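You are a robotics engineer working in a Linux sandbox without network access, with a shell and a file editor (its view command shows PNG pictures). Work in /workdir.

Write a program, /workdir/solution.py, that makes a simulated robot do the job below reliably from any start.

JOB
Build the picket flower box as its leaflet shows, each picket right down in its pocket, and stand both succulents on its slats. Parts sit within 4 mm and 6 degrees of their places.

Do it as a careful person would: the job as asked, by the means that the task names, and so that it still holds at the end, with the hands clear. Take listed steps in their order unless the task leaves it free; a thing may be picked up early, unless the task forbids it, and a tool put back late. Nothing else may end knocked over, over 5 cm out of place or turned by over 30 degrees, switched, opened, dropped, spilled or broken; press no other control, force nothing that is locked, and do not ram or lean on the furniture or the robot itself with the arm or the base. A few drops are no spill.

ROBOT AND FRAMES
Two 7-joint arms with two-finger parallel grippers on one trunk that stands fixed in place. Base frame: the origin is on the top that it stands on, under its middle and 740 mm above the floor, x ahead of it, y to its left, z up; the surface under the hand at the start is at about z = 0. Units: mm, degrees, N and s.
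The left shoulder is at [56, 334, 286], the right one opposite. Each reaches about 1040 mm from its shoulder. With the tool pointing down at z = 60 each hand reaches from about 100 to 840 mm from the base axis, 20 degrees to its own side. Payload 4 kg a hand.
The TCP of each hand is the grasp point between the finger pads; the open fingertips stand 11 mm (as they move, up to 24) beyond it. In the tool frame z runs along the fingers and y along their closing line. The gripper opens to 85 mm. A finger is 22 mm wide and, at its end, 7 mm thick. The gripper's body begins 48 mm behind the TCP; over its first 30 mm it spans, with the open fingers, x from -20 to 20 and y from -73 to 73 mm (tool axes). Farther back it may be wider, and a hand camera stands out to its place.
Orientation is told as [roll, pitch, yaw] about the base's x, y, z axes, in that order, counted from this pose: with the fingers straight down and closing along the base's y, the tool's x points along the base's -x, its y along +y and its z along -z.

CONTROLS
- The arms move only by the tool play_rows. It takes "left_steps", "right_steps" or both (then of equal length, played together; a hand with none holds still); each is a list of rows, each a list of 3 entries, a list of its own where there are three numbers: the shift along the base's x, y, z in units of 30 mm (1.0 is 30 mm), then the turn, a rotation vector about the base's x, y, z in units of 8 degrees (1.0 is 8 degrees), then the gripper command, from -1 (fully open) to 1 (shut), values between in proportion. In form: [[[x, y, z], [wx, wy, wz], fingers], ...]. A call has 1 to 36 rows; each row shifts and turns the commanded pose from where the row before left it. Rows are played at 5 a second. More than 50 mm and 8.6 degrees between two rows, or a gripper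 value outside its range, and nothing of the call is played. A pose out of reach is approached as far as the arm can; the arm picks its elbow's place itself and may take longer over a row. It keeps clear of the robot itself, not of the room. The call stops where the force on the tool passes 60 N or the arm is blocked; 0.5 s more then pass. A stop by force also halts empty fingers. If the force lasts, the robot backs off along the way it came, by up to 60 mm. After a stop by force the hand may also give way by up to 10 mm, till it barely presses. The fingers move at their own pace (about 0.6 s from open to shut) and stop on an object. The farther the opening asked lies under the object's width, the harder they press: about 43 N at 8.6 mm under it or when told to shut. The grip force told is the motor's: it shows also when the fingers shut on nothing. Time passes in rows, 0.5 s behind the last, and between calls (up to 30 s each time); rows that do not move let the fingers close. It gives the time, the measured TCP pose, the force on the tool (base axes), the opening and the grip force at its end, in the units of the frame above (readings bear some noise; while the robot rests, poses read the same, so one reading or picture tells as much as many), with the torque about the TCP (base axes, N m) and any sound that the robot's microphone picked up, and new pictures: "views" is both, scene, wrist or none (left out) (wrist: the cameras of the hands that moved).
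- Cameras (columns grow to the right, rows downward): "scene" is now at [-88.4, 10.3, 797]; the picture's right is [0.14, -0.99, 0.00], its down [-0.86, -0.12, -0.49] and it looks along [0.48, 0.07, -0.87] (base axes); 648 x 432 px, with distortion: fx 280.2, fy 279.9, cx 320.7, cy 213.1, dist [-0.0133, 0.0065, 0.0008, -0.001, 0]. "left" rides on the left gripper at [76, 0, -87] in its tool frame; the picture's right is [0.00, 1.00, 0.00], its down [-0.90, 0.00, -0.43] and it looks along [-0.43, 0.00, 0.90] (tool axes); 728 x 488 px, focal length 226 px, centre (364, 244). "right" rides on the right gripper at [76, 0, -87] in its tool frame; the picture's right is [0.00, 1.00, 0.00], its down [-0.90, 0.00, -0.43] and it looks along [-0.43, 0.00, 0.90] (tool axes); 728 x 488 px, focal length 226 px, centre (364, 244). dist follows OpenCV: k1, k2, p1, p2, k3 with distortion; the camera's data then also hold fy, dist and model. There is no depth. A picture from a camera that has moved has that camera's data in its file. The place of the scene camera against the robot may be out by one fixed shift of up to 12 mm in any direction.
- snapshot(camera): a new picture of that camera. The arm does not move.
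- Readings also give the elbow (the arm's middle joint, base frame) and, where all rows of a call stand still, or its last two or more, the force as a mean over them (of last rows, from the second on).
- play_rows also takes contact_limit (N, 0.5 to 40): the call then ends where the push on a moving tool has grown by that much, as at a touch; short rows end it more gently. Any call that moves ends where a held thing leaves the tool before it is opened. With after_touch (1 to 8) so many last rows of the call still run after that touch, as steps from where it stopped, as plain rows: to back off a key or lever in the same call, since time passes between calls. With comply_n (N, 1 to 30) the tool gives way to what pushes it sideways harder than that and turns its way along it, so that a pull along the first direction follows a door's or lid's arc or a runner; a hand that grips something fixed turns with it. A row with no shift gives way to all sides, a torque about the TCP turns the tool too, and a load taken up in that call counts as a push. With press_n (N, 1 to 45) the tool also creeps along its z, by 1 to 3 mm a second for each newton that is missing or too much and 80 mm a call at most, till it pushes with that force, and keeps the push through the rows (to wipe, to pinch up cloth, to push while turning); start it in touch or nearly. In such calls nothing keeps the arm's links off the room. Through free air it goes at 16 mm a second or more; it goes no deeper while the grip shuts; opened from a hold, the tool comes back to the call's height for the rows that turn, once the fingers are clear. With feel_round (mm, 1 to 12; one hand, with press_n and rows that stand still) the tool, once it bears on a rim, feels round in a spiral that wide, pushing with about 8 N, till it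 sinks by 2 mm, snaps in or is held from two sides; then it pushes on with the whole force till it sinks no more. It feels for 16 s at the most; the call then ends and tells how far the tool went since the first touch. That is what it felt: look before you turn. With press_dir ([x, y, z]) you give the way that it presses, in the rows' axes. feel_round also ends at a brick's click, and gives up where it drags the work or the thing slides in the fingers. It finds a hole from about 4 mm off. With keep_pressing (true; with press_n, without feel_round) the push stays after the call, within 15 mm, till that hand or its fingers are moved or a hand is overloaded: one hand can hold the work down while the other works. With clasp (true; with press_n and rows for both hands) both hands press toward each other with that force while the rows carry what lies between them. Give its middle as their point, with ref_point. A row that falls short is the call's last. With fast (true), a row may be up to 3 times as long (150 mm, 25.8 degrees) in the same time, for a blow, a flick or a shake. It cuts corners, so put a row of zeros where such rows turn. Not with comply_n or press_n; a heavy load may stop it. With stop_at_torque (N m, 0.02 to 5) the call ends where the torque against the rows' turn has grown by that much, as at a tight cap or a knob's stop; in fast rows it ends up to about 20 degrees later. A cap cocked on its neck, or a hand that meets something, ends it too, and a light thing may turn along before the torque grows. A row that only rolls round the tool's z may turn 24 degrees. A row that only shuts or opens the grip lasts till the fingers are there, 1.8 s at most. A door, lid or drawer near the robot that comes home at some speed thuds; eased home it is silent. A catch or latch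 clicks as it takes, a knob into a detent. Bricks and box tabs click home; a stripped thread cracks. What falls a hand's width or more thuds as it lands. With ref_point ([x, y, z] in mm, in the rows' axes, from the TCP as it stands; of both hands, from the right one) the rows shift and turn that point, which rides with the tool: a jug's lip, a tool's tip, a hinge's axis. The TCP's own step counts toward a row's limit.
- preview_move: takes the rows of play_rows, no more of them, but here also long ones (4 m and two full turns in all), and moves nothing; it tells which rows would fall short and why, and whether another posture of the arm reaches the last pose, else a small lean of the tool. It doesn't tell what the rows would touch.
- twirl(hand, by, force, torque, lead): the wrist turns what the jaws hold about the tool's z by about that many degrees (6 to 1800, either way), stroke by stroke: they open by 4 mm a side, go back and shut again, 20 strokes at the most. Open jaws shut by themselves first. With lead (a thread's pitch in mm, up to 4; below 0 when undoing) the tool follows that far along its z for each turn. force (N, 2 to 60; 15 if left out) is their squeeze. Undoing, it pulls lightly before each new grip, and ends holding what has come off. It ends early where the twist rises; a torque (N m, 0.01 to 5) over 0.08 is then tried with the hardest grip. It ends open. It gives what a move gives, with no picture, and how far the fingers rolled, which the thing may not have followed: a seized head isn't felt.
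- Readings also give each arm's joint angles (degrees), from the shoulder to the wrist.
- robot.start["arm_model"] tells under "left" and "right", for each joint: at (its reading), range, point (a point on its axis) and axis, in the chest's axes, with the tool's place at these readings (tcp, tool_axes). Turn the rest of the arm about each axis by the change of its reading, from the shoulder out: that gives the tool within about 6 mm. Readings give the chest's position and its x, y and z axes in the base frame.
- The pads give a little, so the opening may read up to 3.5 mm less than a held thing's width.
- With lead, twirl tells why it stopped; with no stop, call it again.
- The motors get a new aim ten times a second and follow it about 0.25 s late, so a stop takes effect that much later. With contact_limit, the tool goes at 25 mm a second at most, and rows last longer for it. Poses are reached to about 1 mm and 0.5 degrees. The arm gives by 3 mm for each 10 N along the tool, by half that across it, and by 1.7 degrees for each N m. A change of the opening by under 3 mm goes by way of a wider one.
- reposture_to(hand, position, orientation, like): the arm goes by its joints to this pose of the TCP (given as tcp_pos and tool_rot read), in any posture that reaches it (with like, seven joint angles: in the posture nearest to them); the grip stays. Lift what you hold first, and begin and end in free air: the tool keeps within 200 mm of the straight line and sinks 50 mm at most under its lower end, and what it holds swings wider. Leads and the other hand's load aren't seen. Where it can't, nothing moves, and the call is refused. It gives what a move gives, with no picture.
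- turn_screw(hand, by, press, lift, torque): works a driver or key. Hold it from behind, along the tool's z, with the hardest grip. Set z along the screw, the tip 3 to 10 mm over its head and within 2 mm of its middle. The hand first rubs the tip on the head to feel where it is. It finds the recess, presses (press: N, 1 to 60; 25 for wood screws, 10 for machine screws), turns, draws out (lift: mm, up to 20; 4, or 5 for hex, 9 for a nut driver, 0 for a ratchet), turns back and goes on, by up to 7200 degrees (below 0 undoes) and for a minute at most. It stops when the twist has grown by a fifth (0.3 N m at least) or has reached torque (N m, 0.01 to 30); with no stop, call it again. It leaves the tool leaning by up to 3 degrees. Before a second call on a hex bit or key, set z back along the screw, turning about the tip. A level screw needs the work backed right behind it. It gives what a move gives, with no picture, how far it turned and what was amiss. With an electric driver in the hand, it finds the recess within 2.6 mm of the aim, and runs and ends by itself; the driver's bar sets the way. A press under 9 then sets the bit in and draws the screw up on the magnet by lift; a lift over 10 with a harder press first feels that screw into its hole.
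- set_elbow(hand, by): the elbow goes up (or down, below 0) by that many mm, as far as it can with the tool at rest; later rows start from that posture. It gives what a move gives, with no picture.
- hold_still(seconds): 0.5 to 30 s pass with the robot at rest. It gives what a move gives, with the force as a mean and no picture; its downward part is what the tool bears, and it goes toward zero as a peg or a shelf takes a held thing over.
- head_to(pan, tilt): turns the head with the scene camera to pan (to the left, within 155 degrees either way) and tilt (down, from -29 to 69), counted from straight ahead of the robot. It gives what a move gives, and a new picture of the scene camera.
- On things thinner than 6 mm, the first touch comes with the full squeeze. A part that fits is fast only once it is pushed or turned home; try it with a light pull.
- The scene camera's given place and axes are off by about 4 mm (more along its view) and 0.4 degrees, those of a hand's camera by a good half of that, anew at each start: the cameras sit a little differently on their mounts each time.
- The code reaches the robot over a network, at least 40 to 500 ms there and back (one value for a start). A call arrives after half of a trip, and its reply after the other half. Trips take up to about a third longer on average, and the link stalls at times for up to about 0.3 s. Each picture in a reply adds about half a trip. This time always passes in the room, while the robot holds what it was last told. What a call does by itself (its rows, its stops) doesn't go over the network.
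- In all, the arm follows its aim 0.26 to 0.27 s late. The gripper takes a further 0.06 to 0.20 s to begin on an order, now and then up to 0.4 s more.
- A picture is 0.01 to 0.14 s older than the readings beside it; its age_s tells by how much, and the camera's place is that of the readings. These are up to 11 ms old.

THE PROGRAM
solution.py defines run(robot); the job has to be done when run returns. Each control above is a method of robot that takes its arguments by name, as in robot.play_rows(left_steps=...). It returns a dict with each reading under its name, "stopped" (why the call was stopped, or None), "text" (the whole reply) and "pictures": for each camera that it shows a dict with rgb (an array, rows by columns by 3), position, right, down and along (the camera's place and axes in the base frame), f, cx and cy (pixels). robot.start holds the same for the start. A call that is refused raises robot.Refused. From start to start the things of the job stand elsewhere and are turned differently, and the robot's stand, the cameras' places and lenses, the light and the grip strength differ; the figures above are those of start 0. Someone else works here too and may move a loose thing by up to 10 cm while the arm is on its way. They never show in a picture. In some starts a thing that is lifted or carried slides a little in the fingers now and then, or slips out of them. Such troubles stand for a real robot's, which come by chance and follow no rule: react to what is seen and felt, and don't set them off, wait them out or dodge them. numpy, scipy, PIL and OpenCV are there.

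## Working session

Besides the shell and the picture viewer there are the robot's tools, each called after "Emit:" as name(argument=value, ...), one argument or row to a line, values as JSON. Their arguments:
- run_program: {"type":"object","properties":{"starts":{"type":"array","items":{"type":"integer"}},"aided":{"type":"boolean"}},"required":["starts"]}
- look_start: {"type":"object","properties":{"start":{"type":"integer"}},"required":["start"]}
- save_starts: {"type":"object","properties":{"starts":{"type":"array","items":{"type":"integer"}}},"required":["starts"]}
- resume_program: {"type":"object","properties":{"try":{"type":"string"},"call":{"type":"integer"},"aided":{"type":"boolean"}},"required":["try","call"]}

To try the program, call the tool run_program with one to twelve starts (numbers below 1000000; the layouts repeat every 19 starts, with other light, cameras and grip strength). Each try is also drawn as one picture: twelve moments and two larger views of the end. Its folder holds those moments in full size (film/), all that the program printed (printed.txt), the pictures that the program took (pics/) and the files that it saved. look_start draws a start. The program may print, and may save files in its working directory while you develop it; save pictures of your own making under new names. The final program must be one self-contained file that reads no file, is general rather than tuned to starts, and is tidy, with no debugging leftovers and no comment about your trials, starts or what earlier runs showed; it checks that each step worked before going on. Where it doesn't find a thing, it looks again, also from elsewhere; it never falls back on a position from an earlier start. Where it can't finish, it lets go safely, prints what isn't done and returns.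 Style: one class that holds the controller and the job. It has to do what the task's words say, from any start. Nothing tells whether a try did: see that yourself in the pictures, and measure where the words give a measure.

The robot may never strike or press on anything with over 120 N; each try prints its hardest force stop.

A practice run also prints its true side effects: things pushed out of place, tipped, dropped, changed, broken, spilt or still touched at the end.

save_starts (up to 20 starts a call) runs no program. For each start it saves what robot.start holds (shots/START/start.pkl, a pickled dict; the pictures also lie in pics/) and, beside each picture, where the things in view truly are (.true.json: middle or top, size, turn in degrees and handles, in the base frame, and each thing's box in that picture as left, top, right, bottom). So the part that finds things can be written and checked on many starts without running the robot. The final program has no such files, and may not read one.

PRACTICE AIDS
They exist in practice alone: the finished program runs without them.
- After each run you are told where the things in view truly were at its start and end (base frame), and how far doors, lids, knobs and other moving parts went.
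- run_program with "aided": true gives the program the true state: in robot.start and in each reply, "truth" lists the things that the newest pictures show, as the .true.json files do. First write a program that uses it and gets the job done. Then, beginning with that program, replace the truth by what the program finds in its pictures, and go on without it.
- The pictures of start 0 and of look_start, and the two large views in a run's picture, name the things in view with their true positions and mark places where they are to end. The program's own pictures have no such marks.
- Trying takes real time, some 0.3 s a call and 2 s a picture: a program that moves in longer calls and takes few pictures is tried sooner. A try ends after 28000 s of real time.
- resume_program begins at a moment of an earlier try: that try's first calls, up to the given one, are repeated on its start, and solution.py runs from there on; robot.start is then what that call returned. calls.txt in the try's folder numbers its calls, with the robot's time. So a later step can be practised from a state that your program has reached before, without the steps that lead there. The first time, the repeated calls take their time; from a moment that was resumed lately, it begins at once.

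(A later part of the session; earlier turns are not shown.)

View /tmp/a.png

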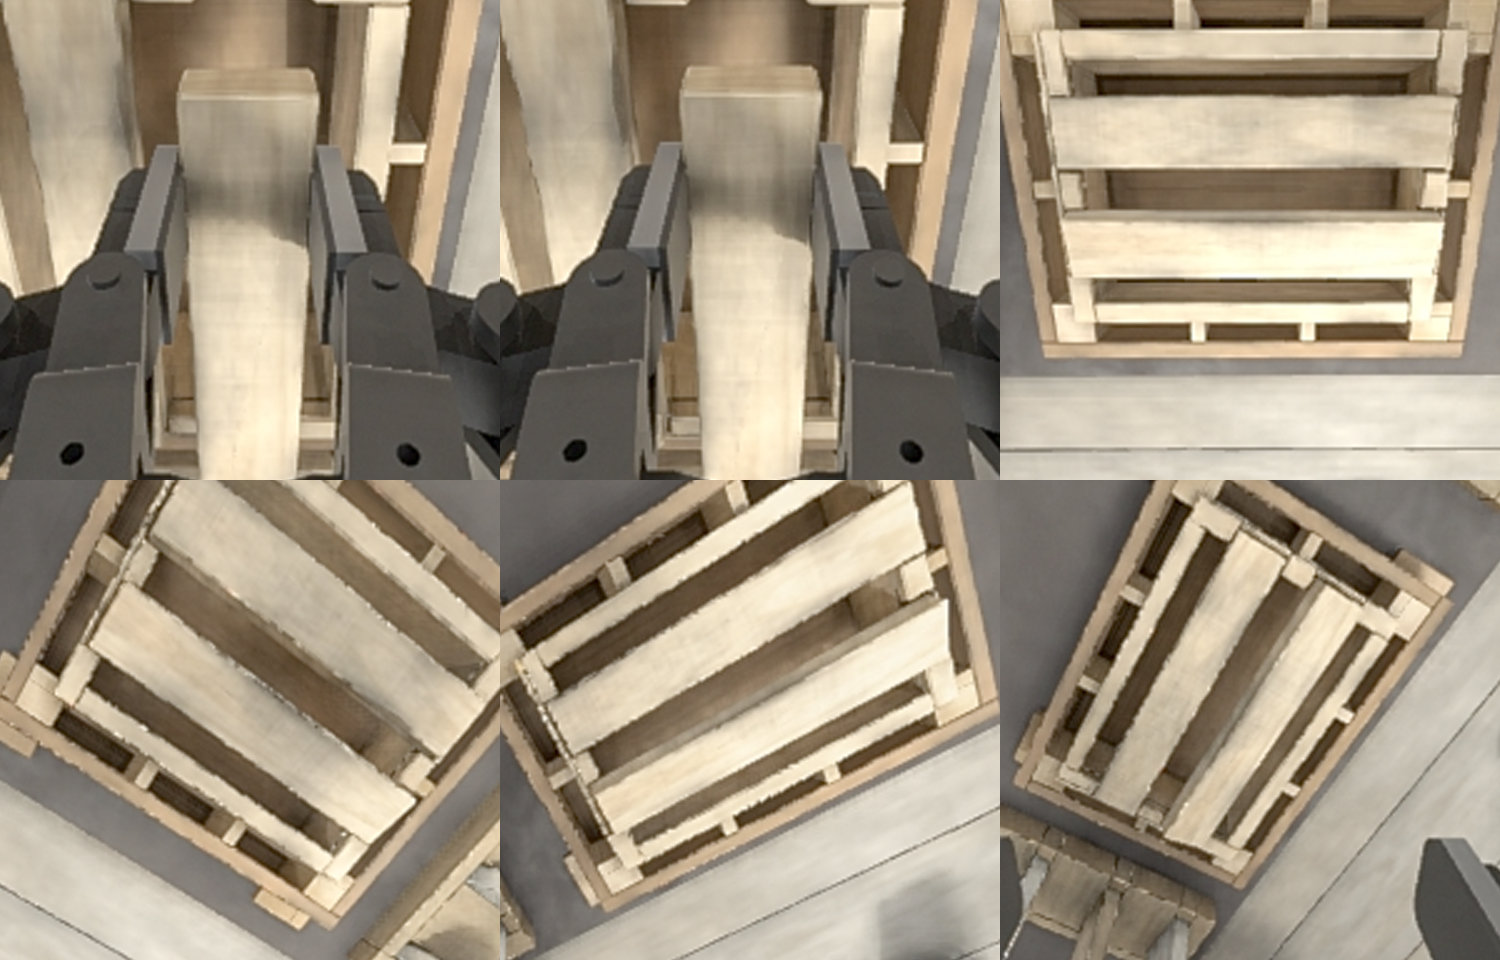

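```bash
cd /workdir && wc -l src/* && cat src/a_geometry.py src/b_models.py
```

```text
  295 src/a_geometry.py
  200 src/b_models.py
  342 src/c_vision.py
  870 src/d_job.py
 1707 total
"""Builds the picket flower box and stands the two succulents on its slats.

Every part has a solid model. Its pose is found by matching the model's edges to the pictures;
grips and routes are chosen by testing them against the same models and the arms' joint ranges.
Lengths are in mm and angles in degrees; a pose is a 4 x 4 matrix.
"""
import contextlib
import functools
import itertools

import cv2
import numpy as np
from scipy.ndimage import gaussian_filter1d
from scipy.spatial import ConvexHull
from scipy.spatial.transform import Rotation

UP = np.array([0.0, 0.0, 1.0])


# ---------------------------------------------------------------- poses and solids

def spin(axis, degrees):
    """Pose that turns about the x, y or z axis."""
    c, s = np.cos(np.radians(degrees)), np.sin(np.radians(degrees))
    i, j = {"x": (1, 2), "y": (2, 0), "z": (0, 1)}[axis]
    pose = np.eye(4)
    pose[i, i], pose[i, j], pose[j, i], pose[j, j] = c, -s, s, c
    return pose


def shift(x=0.0, y=0.0, z=0.0):
    pose = np.eye(4)
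    pose[:3, 3] = x, y, z
    return pose


def nudge(change):
    """Pose from a shift and a rotation vector, six numbers in all."""
    pose = shift(*change[:3])
    pose[:3, :3] = cv2.Rodrigues(np.radians(np.asarray(change[3:], float)))[0]
    return pose


def inv(pose):
    back = np.eye(4)
    back[:3, :3] = pose[:3, :3].T
    back[:3, 3] = -pose[:3, :3].T @ pose[:3, 3]
    return back


def moved(pose, points):
    return np.asarray(points) @ pose[:3, :3].T + pose[:3, 3]


def placed(pose, point):
    """The pose's orientation at another point."""
    out = pose.copy()
    out[:3, 3] = point
    return out


def turn_between(a, b):
    """Rotation vector, in base axes, that takes orientation a to b."""
    return Rotation.from_matrix(b[:3, :3] @ a[:3, :3].T).as_rotvec(degrees=True)


def lean(pose):
    """Angle of the pose's z axis from the vertical line."""
    return np.degrees(np.arccos(min(1.0, abs(pose[2, 2]))))


def heading(vector):
    return np.degrees(np.arctan2(vector[1], vector[0]))


def along(a, b, spacing, most=200):
    count = int(np.clip(round(np.linalg.norm(np.subtract(b, a)) / spacing), 1, most))
    return np.add(a, np.outer((np.arange(count) + 0.5) / count, np.subtract(b, a)))


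def solid(corners, spacing=3.0, most=200):
    """Convex body: its corners, its face planes, and points on its edges with the faces there."""
    corners = np.array(corners, float)
    hull = ConvexHull(corners)
    _, first, face = np.unique(np.round(hull.equations, 4) + 0.0, axis=0, return_index=True,
                               return_inverse=True)
    planes, face = hull.equations[first], face.ravel()
    points, tangents, faces = [], [], []
    for i, neighbours in enumerate(hull.neighbors):
        for k, j in enumerate(neighbours):
            if face[i] < face[j]:
                a, b = corners[np.delete(hull.simplices[i], k)]
                points.append(along(a, b, spacing, most))
                tangents += [(b - a) / np.linalg.norm(b - a)] * len(points[-1])
                faces += [(face[i], face[j])] * len(points[-1])
    corners = corners[hull.vertices]
    return {"corners": corners, "planes": planes, "points": np.vstack(points),
            "tangents": np.array(tangents), "faces": np.array(faces),
            "low": corners.min(0), "high": corners.max(0)}


def block(xs, ys, zs, spacing=5.0, most=200):
    return solid(list(itertools.product(xs, ys, zs)), spacing, most)


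def turned(profile, sides=12, spacing=8.0):
    """Convex body of revolution about z, from (radius, z) pairs."""
    angles = np.arange(sides) * 2 * np.pi / sides
    return solid([(r * np.cos(a), r * np.sin(a), z) for r, z in profile for a in angles], spacing)


def posed(bodies, pose):
    out = []
    for body in bodies:
        corners, normals = moved(pose, body["corners"]), body["planes"][:, :3] @ pose[:3, :3].T
        out.append({"corners": corners, "points": moved(pose, body["points"]),
                    "planes": np.c_[normals, body["planes"][:, 3] - normals @ pose[:3, 3]],
                    "tangents": body["tangents"] @ pose[:3, :3].T, "faces": body["faces"],
                    "low": corners.min(0), "high": corners.max(0)})
    return out


def stacked(bodies):
    """Several solids in the form that the distance and sight tests take."""
    return {"planes": np.vstack([b["planes"] for b in bodies]).astype(np.float32),
            "starts": np.cumsum([0] + [len(b["planes"]) for b in bodies[:-1]]),
            "points": np.vstack([np.vstack([b["points"], b["corners"]]) for b in bodies]),
            "low": np.min([b["low"] for b in bodies], axis=0),
            "high": np.max([b["high"] for b in bodies], axis=0)}


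def distances(points, stack):
    """Distance of each point from the nearest solid; below 0 inside one."""
    planes = stack["planes"]
    signed = planes[:, :3] @ np.asarray(points, np.float32).T + planes[:, 3:]
    return np.maximum.reduceat(signed, stack["starts"]).min(0)


def gap_between(stack, pose, bodies, limit=20.0):
    """Clearance, up to limit, between stacked solids at a pose and a list of solids."""
    points = moved(pose, stack["points"])
    low, high, back, least = points.min(0) - limit, points.max(0) + limit, inv(pose), limit
    for body in bodies:
        if (body["low"] > high).any() or (body["high"] < low).any():
            continue
        near = points[((points > body["low"] - least) & (points < body["high"] + least)).all(1)]
        if len(near):
            least = min(least, (body["planes"][:, :3] @ near.T + body["planes"][:, 3:]).max(0).min())
        theirs = moved(back, np.vstack([body["points"], body["corners"]]))
        theirs = theirs[((theirs > stack["low"] - least) & (theirs < stack["high"] + least)).all(1)]
        if len(theirs):
            least = min(least, distances(theirs, stack).min())
    return float(least)


def first_hit(eye, rays, bodies, swell=0.0):
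    """How many times its own length each ray runs until it enters a solid grown by swell."""
    nearest = np.full(len(rays), np.inf, np.float32)
    rays = np.asarray(rays, np.float32).T
    for body in bodies:
        planes = body["planes"].astype(np.float32)
        rate = planes[:, :3] @ rays
        rate[np.abs(rate) < 1e-6] = 1e-6
        cross = (swell - planes[:, :3] @ eye - planes[:, 3]).astype(np.float32)[:, None] / rate
        enter = np.where(rate < 0, cross, 0).max(0)
        leave = np.where(rate > 0, cross, np.inf).min(0)
        nearest = np.where((enter < leave) & (enter < nearest), enter, nearest)
    return nearest


def relief(bodies):
    """A function that gives the height of the solids' tops under points."""
    eye = np.array([0.0, 0.0, 1e5])
    grid = np.dstack([*np.meshgrid(np.arange(-400, 500, 4.0), np.arange(-700, 700, 4.0), indexing="ij"),
                      np.zeros((225, 350))])
    tops = (eye[2] * (1 - first_hit(eye, grid.reshape(-1, 3) - eye, bodies).astype(float))).clip(0).reshape(225, 350)
    return lambda points: tops[((points[..., 0] + 402) // 4).astype(int).clip(0, 224),
                               ((points[..., 1] + 702) // 4).astype(int).clip(0, 349)]


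# ---------------------------------------------------------------- the robot's shape and reach

SIDE = {"left": 1, "right": -1}
OTHER = {"left": "right", "right": "left"}
DOWN = np.diag([-1.0, 1.0, -1.0, 1.0])
SHOULDER = {hand: np.array([60.0, 330.0 * side, 286.0]) for hand, side in SIDE.items()}
UPPER_ARM, FOREARM, WRIST_TO_TCP, LINK_RADIUS = 420.8, 314.4, 309.5, 48.0
FULL_OPENING = 85.0
CAMERA = np.array([76.0, 0.0, -87.0])


def fingertip(opening):
    """How far the fingertips stand beyond the TCP."""
    return np.sqrt(57.5 ** 2 - (opening / 2 - 5.5) ** 2) - 33.0


def link(a, b, radius, half_width):
    ring = radius * np.array([(np.cos(t), np.sin(t)) for t in np.arange(8) * np.pi / 4])
    return solid([(x, *point) for x in (-half_width, half_width)
                  for point in np.vstack([ring + a, ring + b])], 9.0)


@functools.lru_cache(maxsize=None)
def gripper(opening):
    """Solids of a gripper at an opening, in the tool frame; the camera's housing comes last."""
    half, tip = opening / 2, fingertip(opening)
    pivot = np.array([half + 7.5, tip - 44.5])
    knuckle = pivot + (18.0, -6.5)
    crank = np.array([56.0 + 0.1 * opening, -64.0 - 0.24 * opening])
    pad = [(x, half + y, tip - z) for x in (-11, 11) for y in (0, 7) for z in (0, 37.5)]
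    back = [(x, half + y, tip - z) for x in (-7.5, 7.5)
            for y, z in ((7, 5), (11, 8), (13.5, 14), (14, 40), (7, 40))]
    finger = [solid(pad, 5.0), solid(back, 6.0), link(pivot, knuckle, 6.0, 13.0),
              link(pivot, (13.2, -77.5), 6.0, 19.5), link(knuckle, crank, 6.5, 14.0),
              link(crank, (30.6, -83.5), 7.0, 10.0)]
    palm = solid([(x, side * y, z) for x in (-16, 16) for side in (-1, 1)
                  for y, z in ((17, -48), (37, -78), (37, -100))], 8.0)
    return (finger + posed(finger, spin("z", 180))
            + [palm, turned([(39, -99), (41, -180)], spacing=15.0),
               block((30, 74), (-48, 48), (-172, -138), 12.0),
               solid([(x, y, z) for y in (-13, 13) for x, z in
                      ((66, -92), (88, -81), (99, -103), (77, -114), (35, -126), (35, -113))], 8.0)])


@functools.lru_cache(maxsize=None)
def gripper_stack(opening):
    return stacked(gripper(opening))


def posture(hand, tool):
    """Joint angles, elbow and wrist of an arm that holds the tool pose with its elbow up."""
    wrist = tool[:3, 3] - WRIST_TO_TCP * tool[:3, 2]
    line = wrist - SHOULDER[hand]
    span = np.clip(np.linalg.norm(line), UPPER_ARM - FOREARM + 1, UPPER_ARM + FOREARM - 0.01)
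    bend = np.degrees(np.arccos((span ** 2 - UPPER_ARM ** 2 - FOREARM ** 2) / (2 * UPPER_ARM * FOREARM)))
    lift = np.degrees(np.arctan2(np.hypot(*line[:2]), line[2])
                      - np.arccos((UPPER_ARM ** 2 + span ** 2 - FOREARM ** 2) / (2 * UPPER_ARM * span)))
    upper = spin("z", heading(line)) @ spin("y", lift)
    rest = inv(upper @ spin("y", bend)) @ tool
    roll = heading(rest[:3, 2])
    pitch = np.degrees(np.arccos(np.clip(rest[2, 2], -1, 1)))
    twist = heading(-(spin("y", -pitch) @ spin("z", -roll) @ rest)[:3, 0])
    side = SIDE[hand]
    joints = np.array([-side * heading(line), lift, 0.0, bend, side * roll, pitch, side * twist])
    return joints, SHOULDER[hand] + UPPER_ARM * upper[:3, 2], wrist


def tool_at(hand, joints):
    """The tool pose that belongs to joint angles given by posture."""
    side = SIDE[hand]
    return (shift(*SHOULDER[hand]) @ spin("z", -side * joints[0]) @ spin("y", joints[1]) @ shift(z=UPPER_ARM)
            @ spin("y", joints[3]) @ shift(z=FOREARM) @ spin("z", side * joints[4]) @ spin("y", joints[5])
            @ spin("z", side * joints[6] + 180) @ shift(z=WRIST_TO_TCP))


def joint_room(hand, tool):
    """Degrees left to the nearest bound of the ranges in which the arm moves calmly."""
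    joints, _, wrist = posture(hand, tool)
    return min(130 - abs(joints[0]), 110 - joints[1], 140 - joints[3], joints[3] - 25, 140 - abs(joints[4]),
               112 - joints[5], joints[5] - 15, 158 - abs(joints[6]),
               (np.hypot(*(wrist - SHOULDER[hand])[:2]) - 110) / 4)


def arm_line(hand, tool, elbow):
    """The ends of an arm's links, from its foot to the gripper."""
    return np.array([SHOULDER[hand] * (1, 1, 0), SHOULDER[hand], elbow,
                     tool[:3, 3] - WRIST_TO_TCP * tool[:3, 2], tool[:3, 3] - 170 * tool[:3, 2]])


def tube(a, b):
    ball = np.array([p for p in itertools.product((-1, 0, 1), repeat=3) if np.abs(p).sum() == 2]) * 0.8
    return solid(np.vstack([a + LINK_RADIUS * ball, b + LINK_RADIUS * ball]), 30.0)


def crowds_column(points):
    """Whether points of a gripper, in the base frame, lie in the room that the robot keeps free round its arms' feet."""
    low = points[points[:, 2] < 330]
    return any((np.hypot(*(low - shoulder)[:, :2].T) < 70).any() for shoulder in SHOULDER.values())


def straight(start, end):
    """The straight way between two poses, as a function of the share of the way."""
    turn = turn_between(start, end)
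    return lambda share: placed(nudge(np.r_[0, 0, 0, share * turn]) @ start,
                                start[:3, 3] + share * (end[:3, 3] - start[:3, 3]))


def paced(way, step):
    """Poses along a way, at most step apart, that set off and arrive gently."""
    marks = [way(share) for share in np.linspace(0, 1, 13)]
    pace = max(max(np.linalg.norm(b[:3, 3] - a[:3, 3]) / step, np.linalg.norm(turn_between(a, b)) / 7.5)
               for a, b in zip(marks, marks[1:]))
    count = max(1, int(np.ceil(12 * pace)))
    lengths = np.ones(count) if count < 3 else np.r_[0.4, 0.75, np.ones(count - 2), 0.7, 0.35]
    return [way(share) for share in np.cumsum(lengths) / lengths.sum()]

# ---------------------------------------------------------------- the kit

BOARD_TOP, RACK_TOP, POCKET_FLOOR, POCKET_RIM, NOTCH_SEAT, NOTCH_RIM = 12.0, 38.0, 22.0, 64.0, 66.0, 74.0
PICKET_LENGTH = {"green": 170.0, "pine": 142.0, "white": 116.0}
PICKET_WIDTH, PICKET_THICKNESS, PICKET_POINT = 50.0, 12.0, 24.0
SLAT_LENGTH, SLAT_WIDTH, SLAT_THICKNESS = 175.0, 28.0, 14.0
POT_RADIUS, POT_HEIGHT = 28.5, 56.0
RACK_Y, RACK_SLOTS = 205.0, (-71.0, -13.0, 45.0, 103.0, 161.0)
BOARD_X, BOARD_Y = (-115.0, 205.0), (-380.0, 380.0)
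TABLE_X, TABLE_Y = (-385.0, 455.0), (-675.0, 675.0)
BOTH = (-1, 1)


def model(bodies, colour, foliage=(), rims_from=None):
    """What the cameras can match of a thing: points on its edges and on its faces, in mixed order.

    With rims_from, only the level edges from that height up, where the top drops away, are kept.
    """
    solids = [*bodies, *foliage]
    whole, edges, skin = stacked(solids), [], []
    for body in bodies:
        points, tangents, faces = body["points"], body["tangents"], body["faces"]
        free = distances(points, whole) > -0.2
        if rims_from is not None:
            across = np.cross(tangents, UP)
            drop = np.max([distances(points + side * across - UP, whole) for side in BOTH], axis=0)
            free &= (points[:, 2] >= rims_from) & (np.abs(tangents[:, 2]) < 0.1) & (drop > 0.5) \
                & (distances(points + UP, whole) > -0.1)
        edges.append(np.c_[points, tangents, body["planes"][faces].reshape(-1, 8)][free])
        for face, plane in enumerate(body["planes"]):
            rim = points[(faces == face).any(1)]
            inner = rim + 0.5 * (rim.mean(0) - rim)
            inner = inner[distances(inner + 2 * plane[:3], whole) > 1.0]
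            skin.append(np.c_[inner, np.tile(plane, (len(inner), 1))])
    mix = np.random.default_rng(0).permutation
    return {"bodies": solids, "stack": whole, "colour": colour, "middle": (whole["low"] + whole["high"]) / 2,
            "edges": mix(np.vstack(edges)), "skin": mix(np.vstack(skin))}


def picket(kind):
    """The origin is the middle of the foot; x runs along the width and z up to the point."""
    length, half = PICKET_LENGTH[kind], PICKET_WIDTH / 2
    shape = [(-half, 0), (half, 0), (-half, length - PICKET_POINT), (half, length - PICKET_POINT), (0, length)]
    return model([solid([(x, y * PICKET_THICKNESS / 2, z) for x, z in shape for y in BOTH], 1.6, 26)], kind)


def slat(bevel=0.0):
    """The origin is the middle of the underside; x runs along the length. The bevels, if any, are left out."""
    return model([block((-SLAT_LENGTH / 2, SLAT_LENGTH / 2), (-SLAT_WIDTH / 2, SLAT_WIDTH / 2),
                        (bevel, SLAT_THICKNESS - bevel), 1.4, 32)], "slat")


def pot():
    """Body, collar, soil and plant. The origin is the middle of the base; z runs up to the plant."""
    profiles = ([(19.9, 0), (26.5, 42)], [(28.1, 42), (POT_RADIUS, POT_HEIGHT)],
                [(24.9, POT_HEIGHT - 2), (24.9, POT_HEIGHT)])
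    return model([turned(profile, 32, 4.0) for profile in profiles], "clay",
                 [turned([(24, POT_HEIGHT - 1), (24, 63), (10, 72)], 8)])


def frame():
    """The origin lies on the table under the frame's middle; y runs along its long sides."""
    def span(sign, a, b):
        return sign * a, sign * b

    def part(xs, ys, top, bottom=POCKET_FLOOR):
        return block(xs, ys, (bottom, top), 3.0)

    bodies = [part((-75.6, 75.6), (-105, 105), POCKET_FLOOR, BOARD_TOP)]
    for a in BOTH:
        bodies += [part(span(a, 75.6, 84.5), (-114, 114), POCKET_RIM, BOARD_TOP),
                   part((-75.6, 75.6), span(a, 105, 114), POCKET_RIM, BOARD_TOP),
                   part(span(a, 52, 62), (-91.5, 91.5), NOTCH_RIM),
                   part((-52, 52), span(a, 79.5, 88.5), NOTCH_SEAT),
                   part((-52, 52), span(a, 88.5, 91.5), NOTCH_RIM),
                   part((-7.9, 7.9), span(a, 79.5, 88.5), NOTCH_RIM, NOTCH_SEAT),
                   part((-3.5, 3.5), span(a, 91.5, 105), POCKET_RIM)]
        for b in BOTH:
            bodies += [part(span(a, 62, 75.6), span(b, 25.8, 32.8), POCKET_RIM),
                       part(span(a, 62, 75.6), span(b, 84.4, 105), POCKET_RIM),
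                       part(span(a, 55.1, 62), span(b, 91.5, 105), POCKET_RIM),
                       part(span(a, 38, 52), span(b, 79.5, 88.5), NOTCH_RIM, NOTCH_SEAT)]
    return model(bodies, "pine", rims_from=POCKET_RIM)


def rack():
    """The origin lies on the table, level with the frame's middle; x runs along the rack."""
    ends = [-96.5, *(x + side * 6.8 for x in RACK_SLOTS for side in BOTH), 187.0]
    bodies = [block((ends[0], ends[-1]), (a * 25.8, a * 36), (BOARD_TOP, RACK_TOP), 3.0) for a in BOTH]
    bodies += [block(xs, (-25.8, 25.8), (BOARD_TOP, RACK_TOP), 3.0) for xs in zip(ends[::2], ends[1::2])]
    return model(bodies, "pine", rims_from=RACK_TOP)


def leaflet():
    """The folded card; the origin lies on the table under its ridge, which runs along y."""
    return model([solid([(side * x, y, z) for x, z in ((96.5, 0), (1, 265)) for side in BOTH for y in (-210, 210)],
                        10.0)], None)


MODELS = {**{kind: picket(kind) for kind in PICKET_LENGTH}, "slat": slat(), "slat core": slat(1.3), "pot": pot(),
          "frame": frame(), "rack": rack(), "leaflet": leaflet(),
          "board": model([block(BOARD_X, BOARD_Y, (0, BOARD_TOP), 10.0)], None, rims_from=BOARD_TOP)}


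def resting(kind):
    """The attitudes in which a part can rest on a level surface, its middle over the origin."""
    if kind == "pot":
        turns = [np.eye(4), spin("y", 79)]
    elif kind == "slat":
        turns = [np.eye(4), spin("x", 90)]
    else:
        turns = [np.eye(4), spin("x", 90), spin("y", 90)]
    thing = MODELS[kind]
    return [shift(*-moved(turn, thing["middle"])[:2], -moved(turn, thing["stack"]["points"])[:, 2].min()) @ turn
            for turn in turns]


def solids_of(kind, pose):
    return posed(MODELS[kind]["bodies"], pose)


def overlaps(kind, pose, stack):
    """Whether a part at a pose would stand several millimetres deep in the stacked solids."""
    skin = MODELS[kind]["skin"][:300]
    return distances(moved(pose, skin[:, :3] - 3 * skin[:, 3:6]), stack).min() < -1.5


def middle_of(kind, pose):
    return pose[..., :3, :3] @ MODELS[kind]["middle"] + pose[..., :3, 3]


def seat(kind, pose, depth=0.0, aside=(0, 0)):
    """A place for a part: its pose, how deep it sinks in there, and the step from there to bare board."""
    return {"kind": kind, "pose": pose, "depth": depth, "aside": np.array([*aside, 0.0])}


def leaflet_seats():
    """The places of the parts, in the order of the leaflet's steps."""
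    deep, across = POCKET_RIM - POCKET_FLOOR, spin("z", 90)
    return ([seat("slat", shift(23 * a, 0, NOTCH_SEAT) @ across, NOTCH_RIM - NOTCH_SEAT) for a in (1, -1)]
            + [seat("green", shift(68.8 * a, 0, POCKET_FLOOR) @ across, deep, (32 * a, 0)) for a in (1, -1)]
            + [seat("pine", shift(68.8 * a, 58.6 * b, POCKET_FLOOR) @ across, deep, (32 * a, 0))
               for b in (-1, 1) for a in (1, -1)]
            + [seat("white", shift(29.3 * a, 98.3 * b, POCKET_FLOOR), deep, (0, 40 * b)) for b in (1, -1) for a in BOTH]
            + [seat("pot", shift(0, 40 * b, NOTCH_SEAT + SLAT_THICKNESS)) for b in (1, -1)])


def rack_seats(kind):
    return [seat(kind, shift(x, RACK_Y * side, BOARD_TOP) @ spin("z", 90), RACK_TOP - BOARD_TOP, (0, 80 * side))
            for side in BOTH for x in RACK_SLOTS]


def on_board(points, margin=0.0):
    return (points[..., 0] > BOARD_X[0] - margin) & (points[..., 0] < BOARD_X[1] + margin) \
        & (np.abs(points[..., 1]) < BOARD_Y[1] + margin)


RACKS = [body for side in BOTH for body in solids_of("rack", shift(y=RACK_Y * side))]
CLEATS = [block((a * 55, a * 95), (b * 85, b * 124.5), (BOARD_TOP, 24), 10.0) for a in BOTH for b in BOTH]
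SURROUNDINGS = [block(TABLE_X, TABLE_Y, (-40, 0), 400.0),
                block((-900, 900), (TABLE_Y[1], TABLE_Y[1] + 300), (-40, 1200), 400.0),
                block((TABLE_X[1], TABLE_X[1] + 300), (-1200, 900), (-40, 200), 400.0)]
BENCH = MODELS["board"]["bodies"] + RACKS + CLEATS


# ---------------------------------------------------------------- ways to hold the parts

def grips(kind):
    """Ways to hold a part, each with a cost, the tool's pose in the part's frame and the width held."""
    over = spin("x", 180)

    def grip(cost, point, turn, width, back=0.0):
        return {"cost": cost, "pose": shift(*point) @ turn @ shift(z=-back), "width": width}

    def corner(width, tilt):
        """How far the pads reach beyond the TCP in a direction that leans from the tool's axis."""
        return fingertip(width) * abs(np.cos(np.radians(tilt))) + 11 * abs(np.sin(np.radians(tilt)))

    if kind == "pot":
        return ([grip(0, (0, 0, POT_HEIGHT - 4), over @ spin("y", tilt), 2 * POT_RADIUS - 0.5)
                 for tilt in range(-135, 136, 15)]
                + [grip(80, (0, 0, 12), over @ spin("y", side * tilt), 44.5, 9.0)
                   for side in BOTH for tilt in range(45, 121, 15)])
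    if kind == "slat":
        return [grip(0.5 * abs(x), (x - 18 * np.sin(np.radians(tilt)), 0, corner(SLAT_WIDTH, tilt) + 2.5),
                     over @ spin("y", tilt), SLAT_WIDTH) for x in range(-60, 61, 10) for tilt in range(-36, 37, 12)]
    length, edgewise = PICKET_LENGTH[kind], spin("z", 90) @ over
    sideways = [side * tilt for side in BOTH for tilt in range(45, 136, 15)]
    return ([grip(0, (0, 0, length - 22), over @ spin("y", tilt), PICKET_THICKNESS) for tilt in range(-36, 37, 12)]
            + [grip(40, (0, 0, z), over @ spin("y", tilt), PICKET_THICKNESS, 12.0)
               for z in (length - 35, length / 2, 25) for tilt in sideways]
            + [grip(90 - 10 * depth + 0.2 * abs(length - 45 - z), (0, 0, z), edgewise @ spin("y", tilt), PICKET_WIDTH,
                    (corner(PICKET_WIDTH, 90 - abs(tilt)) - depth) / abs(np.sin(np.radians(tilt))))
               for z in (length - 45, length / 2, 25) for tilt in sideways for depth in (4, 1.5)])


KINDS = ("green", "pine", "white", "slat", "pot")
GRIPS = {kind: grips(kind) for kind in KINDS}
SYMMETRIES = {kind: [spin("z", yaw) for yaw in range(0, 360, 15 if kind == "pot" else 180)] for kind in KINDS}
```

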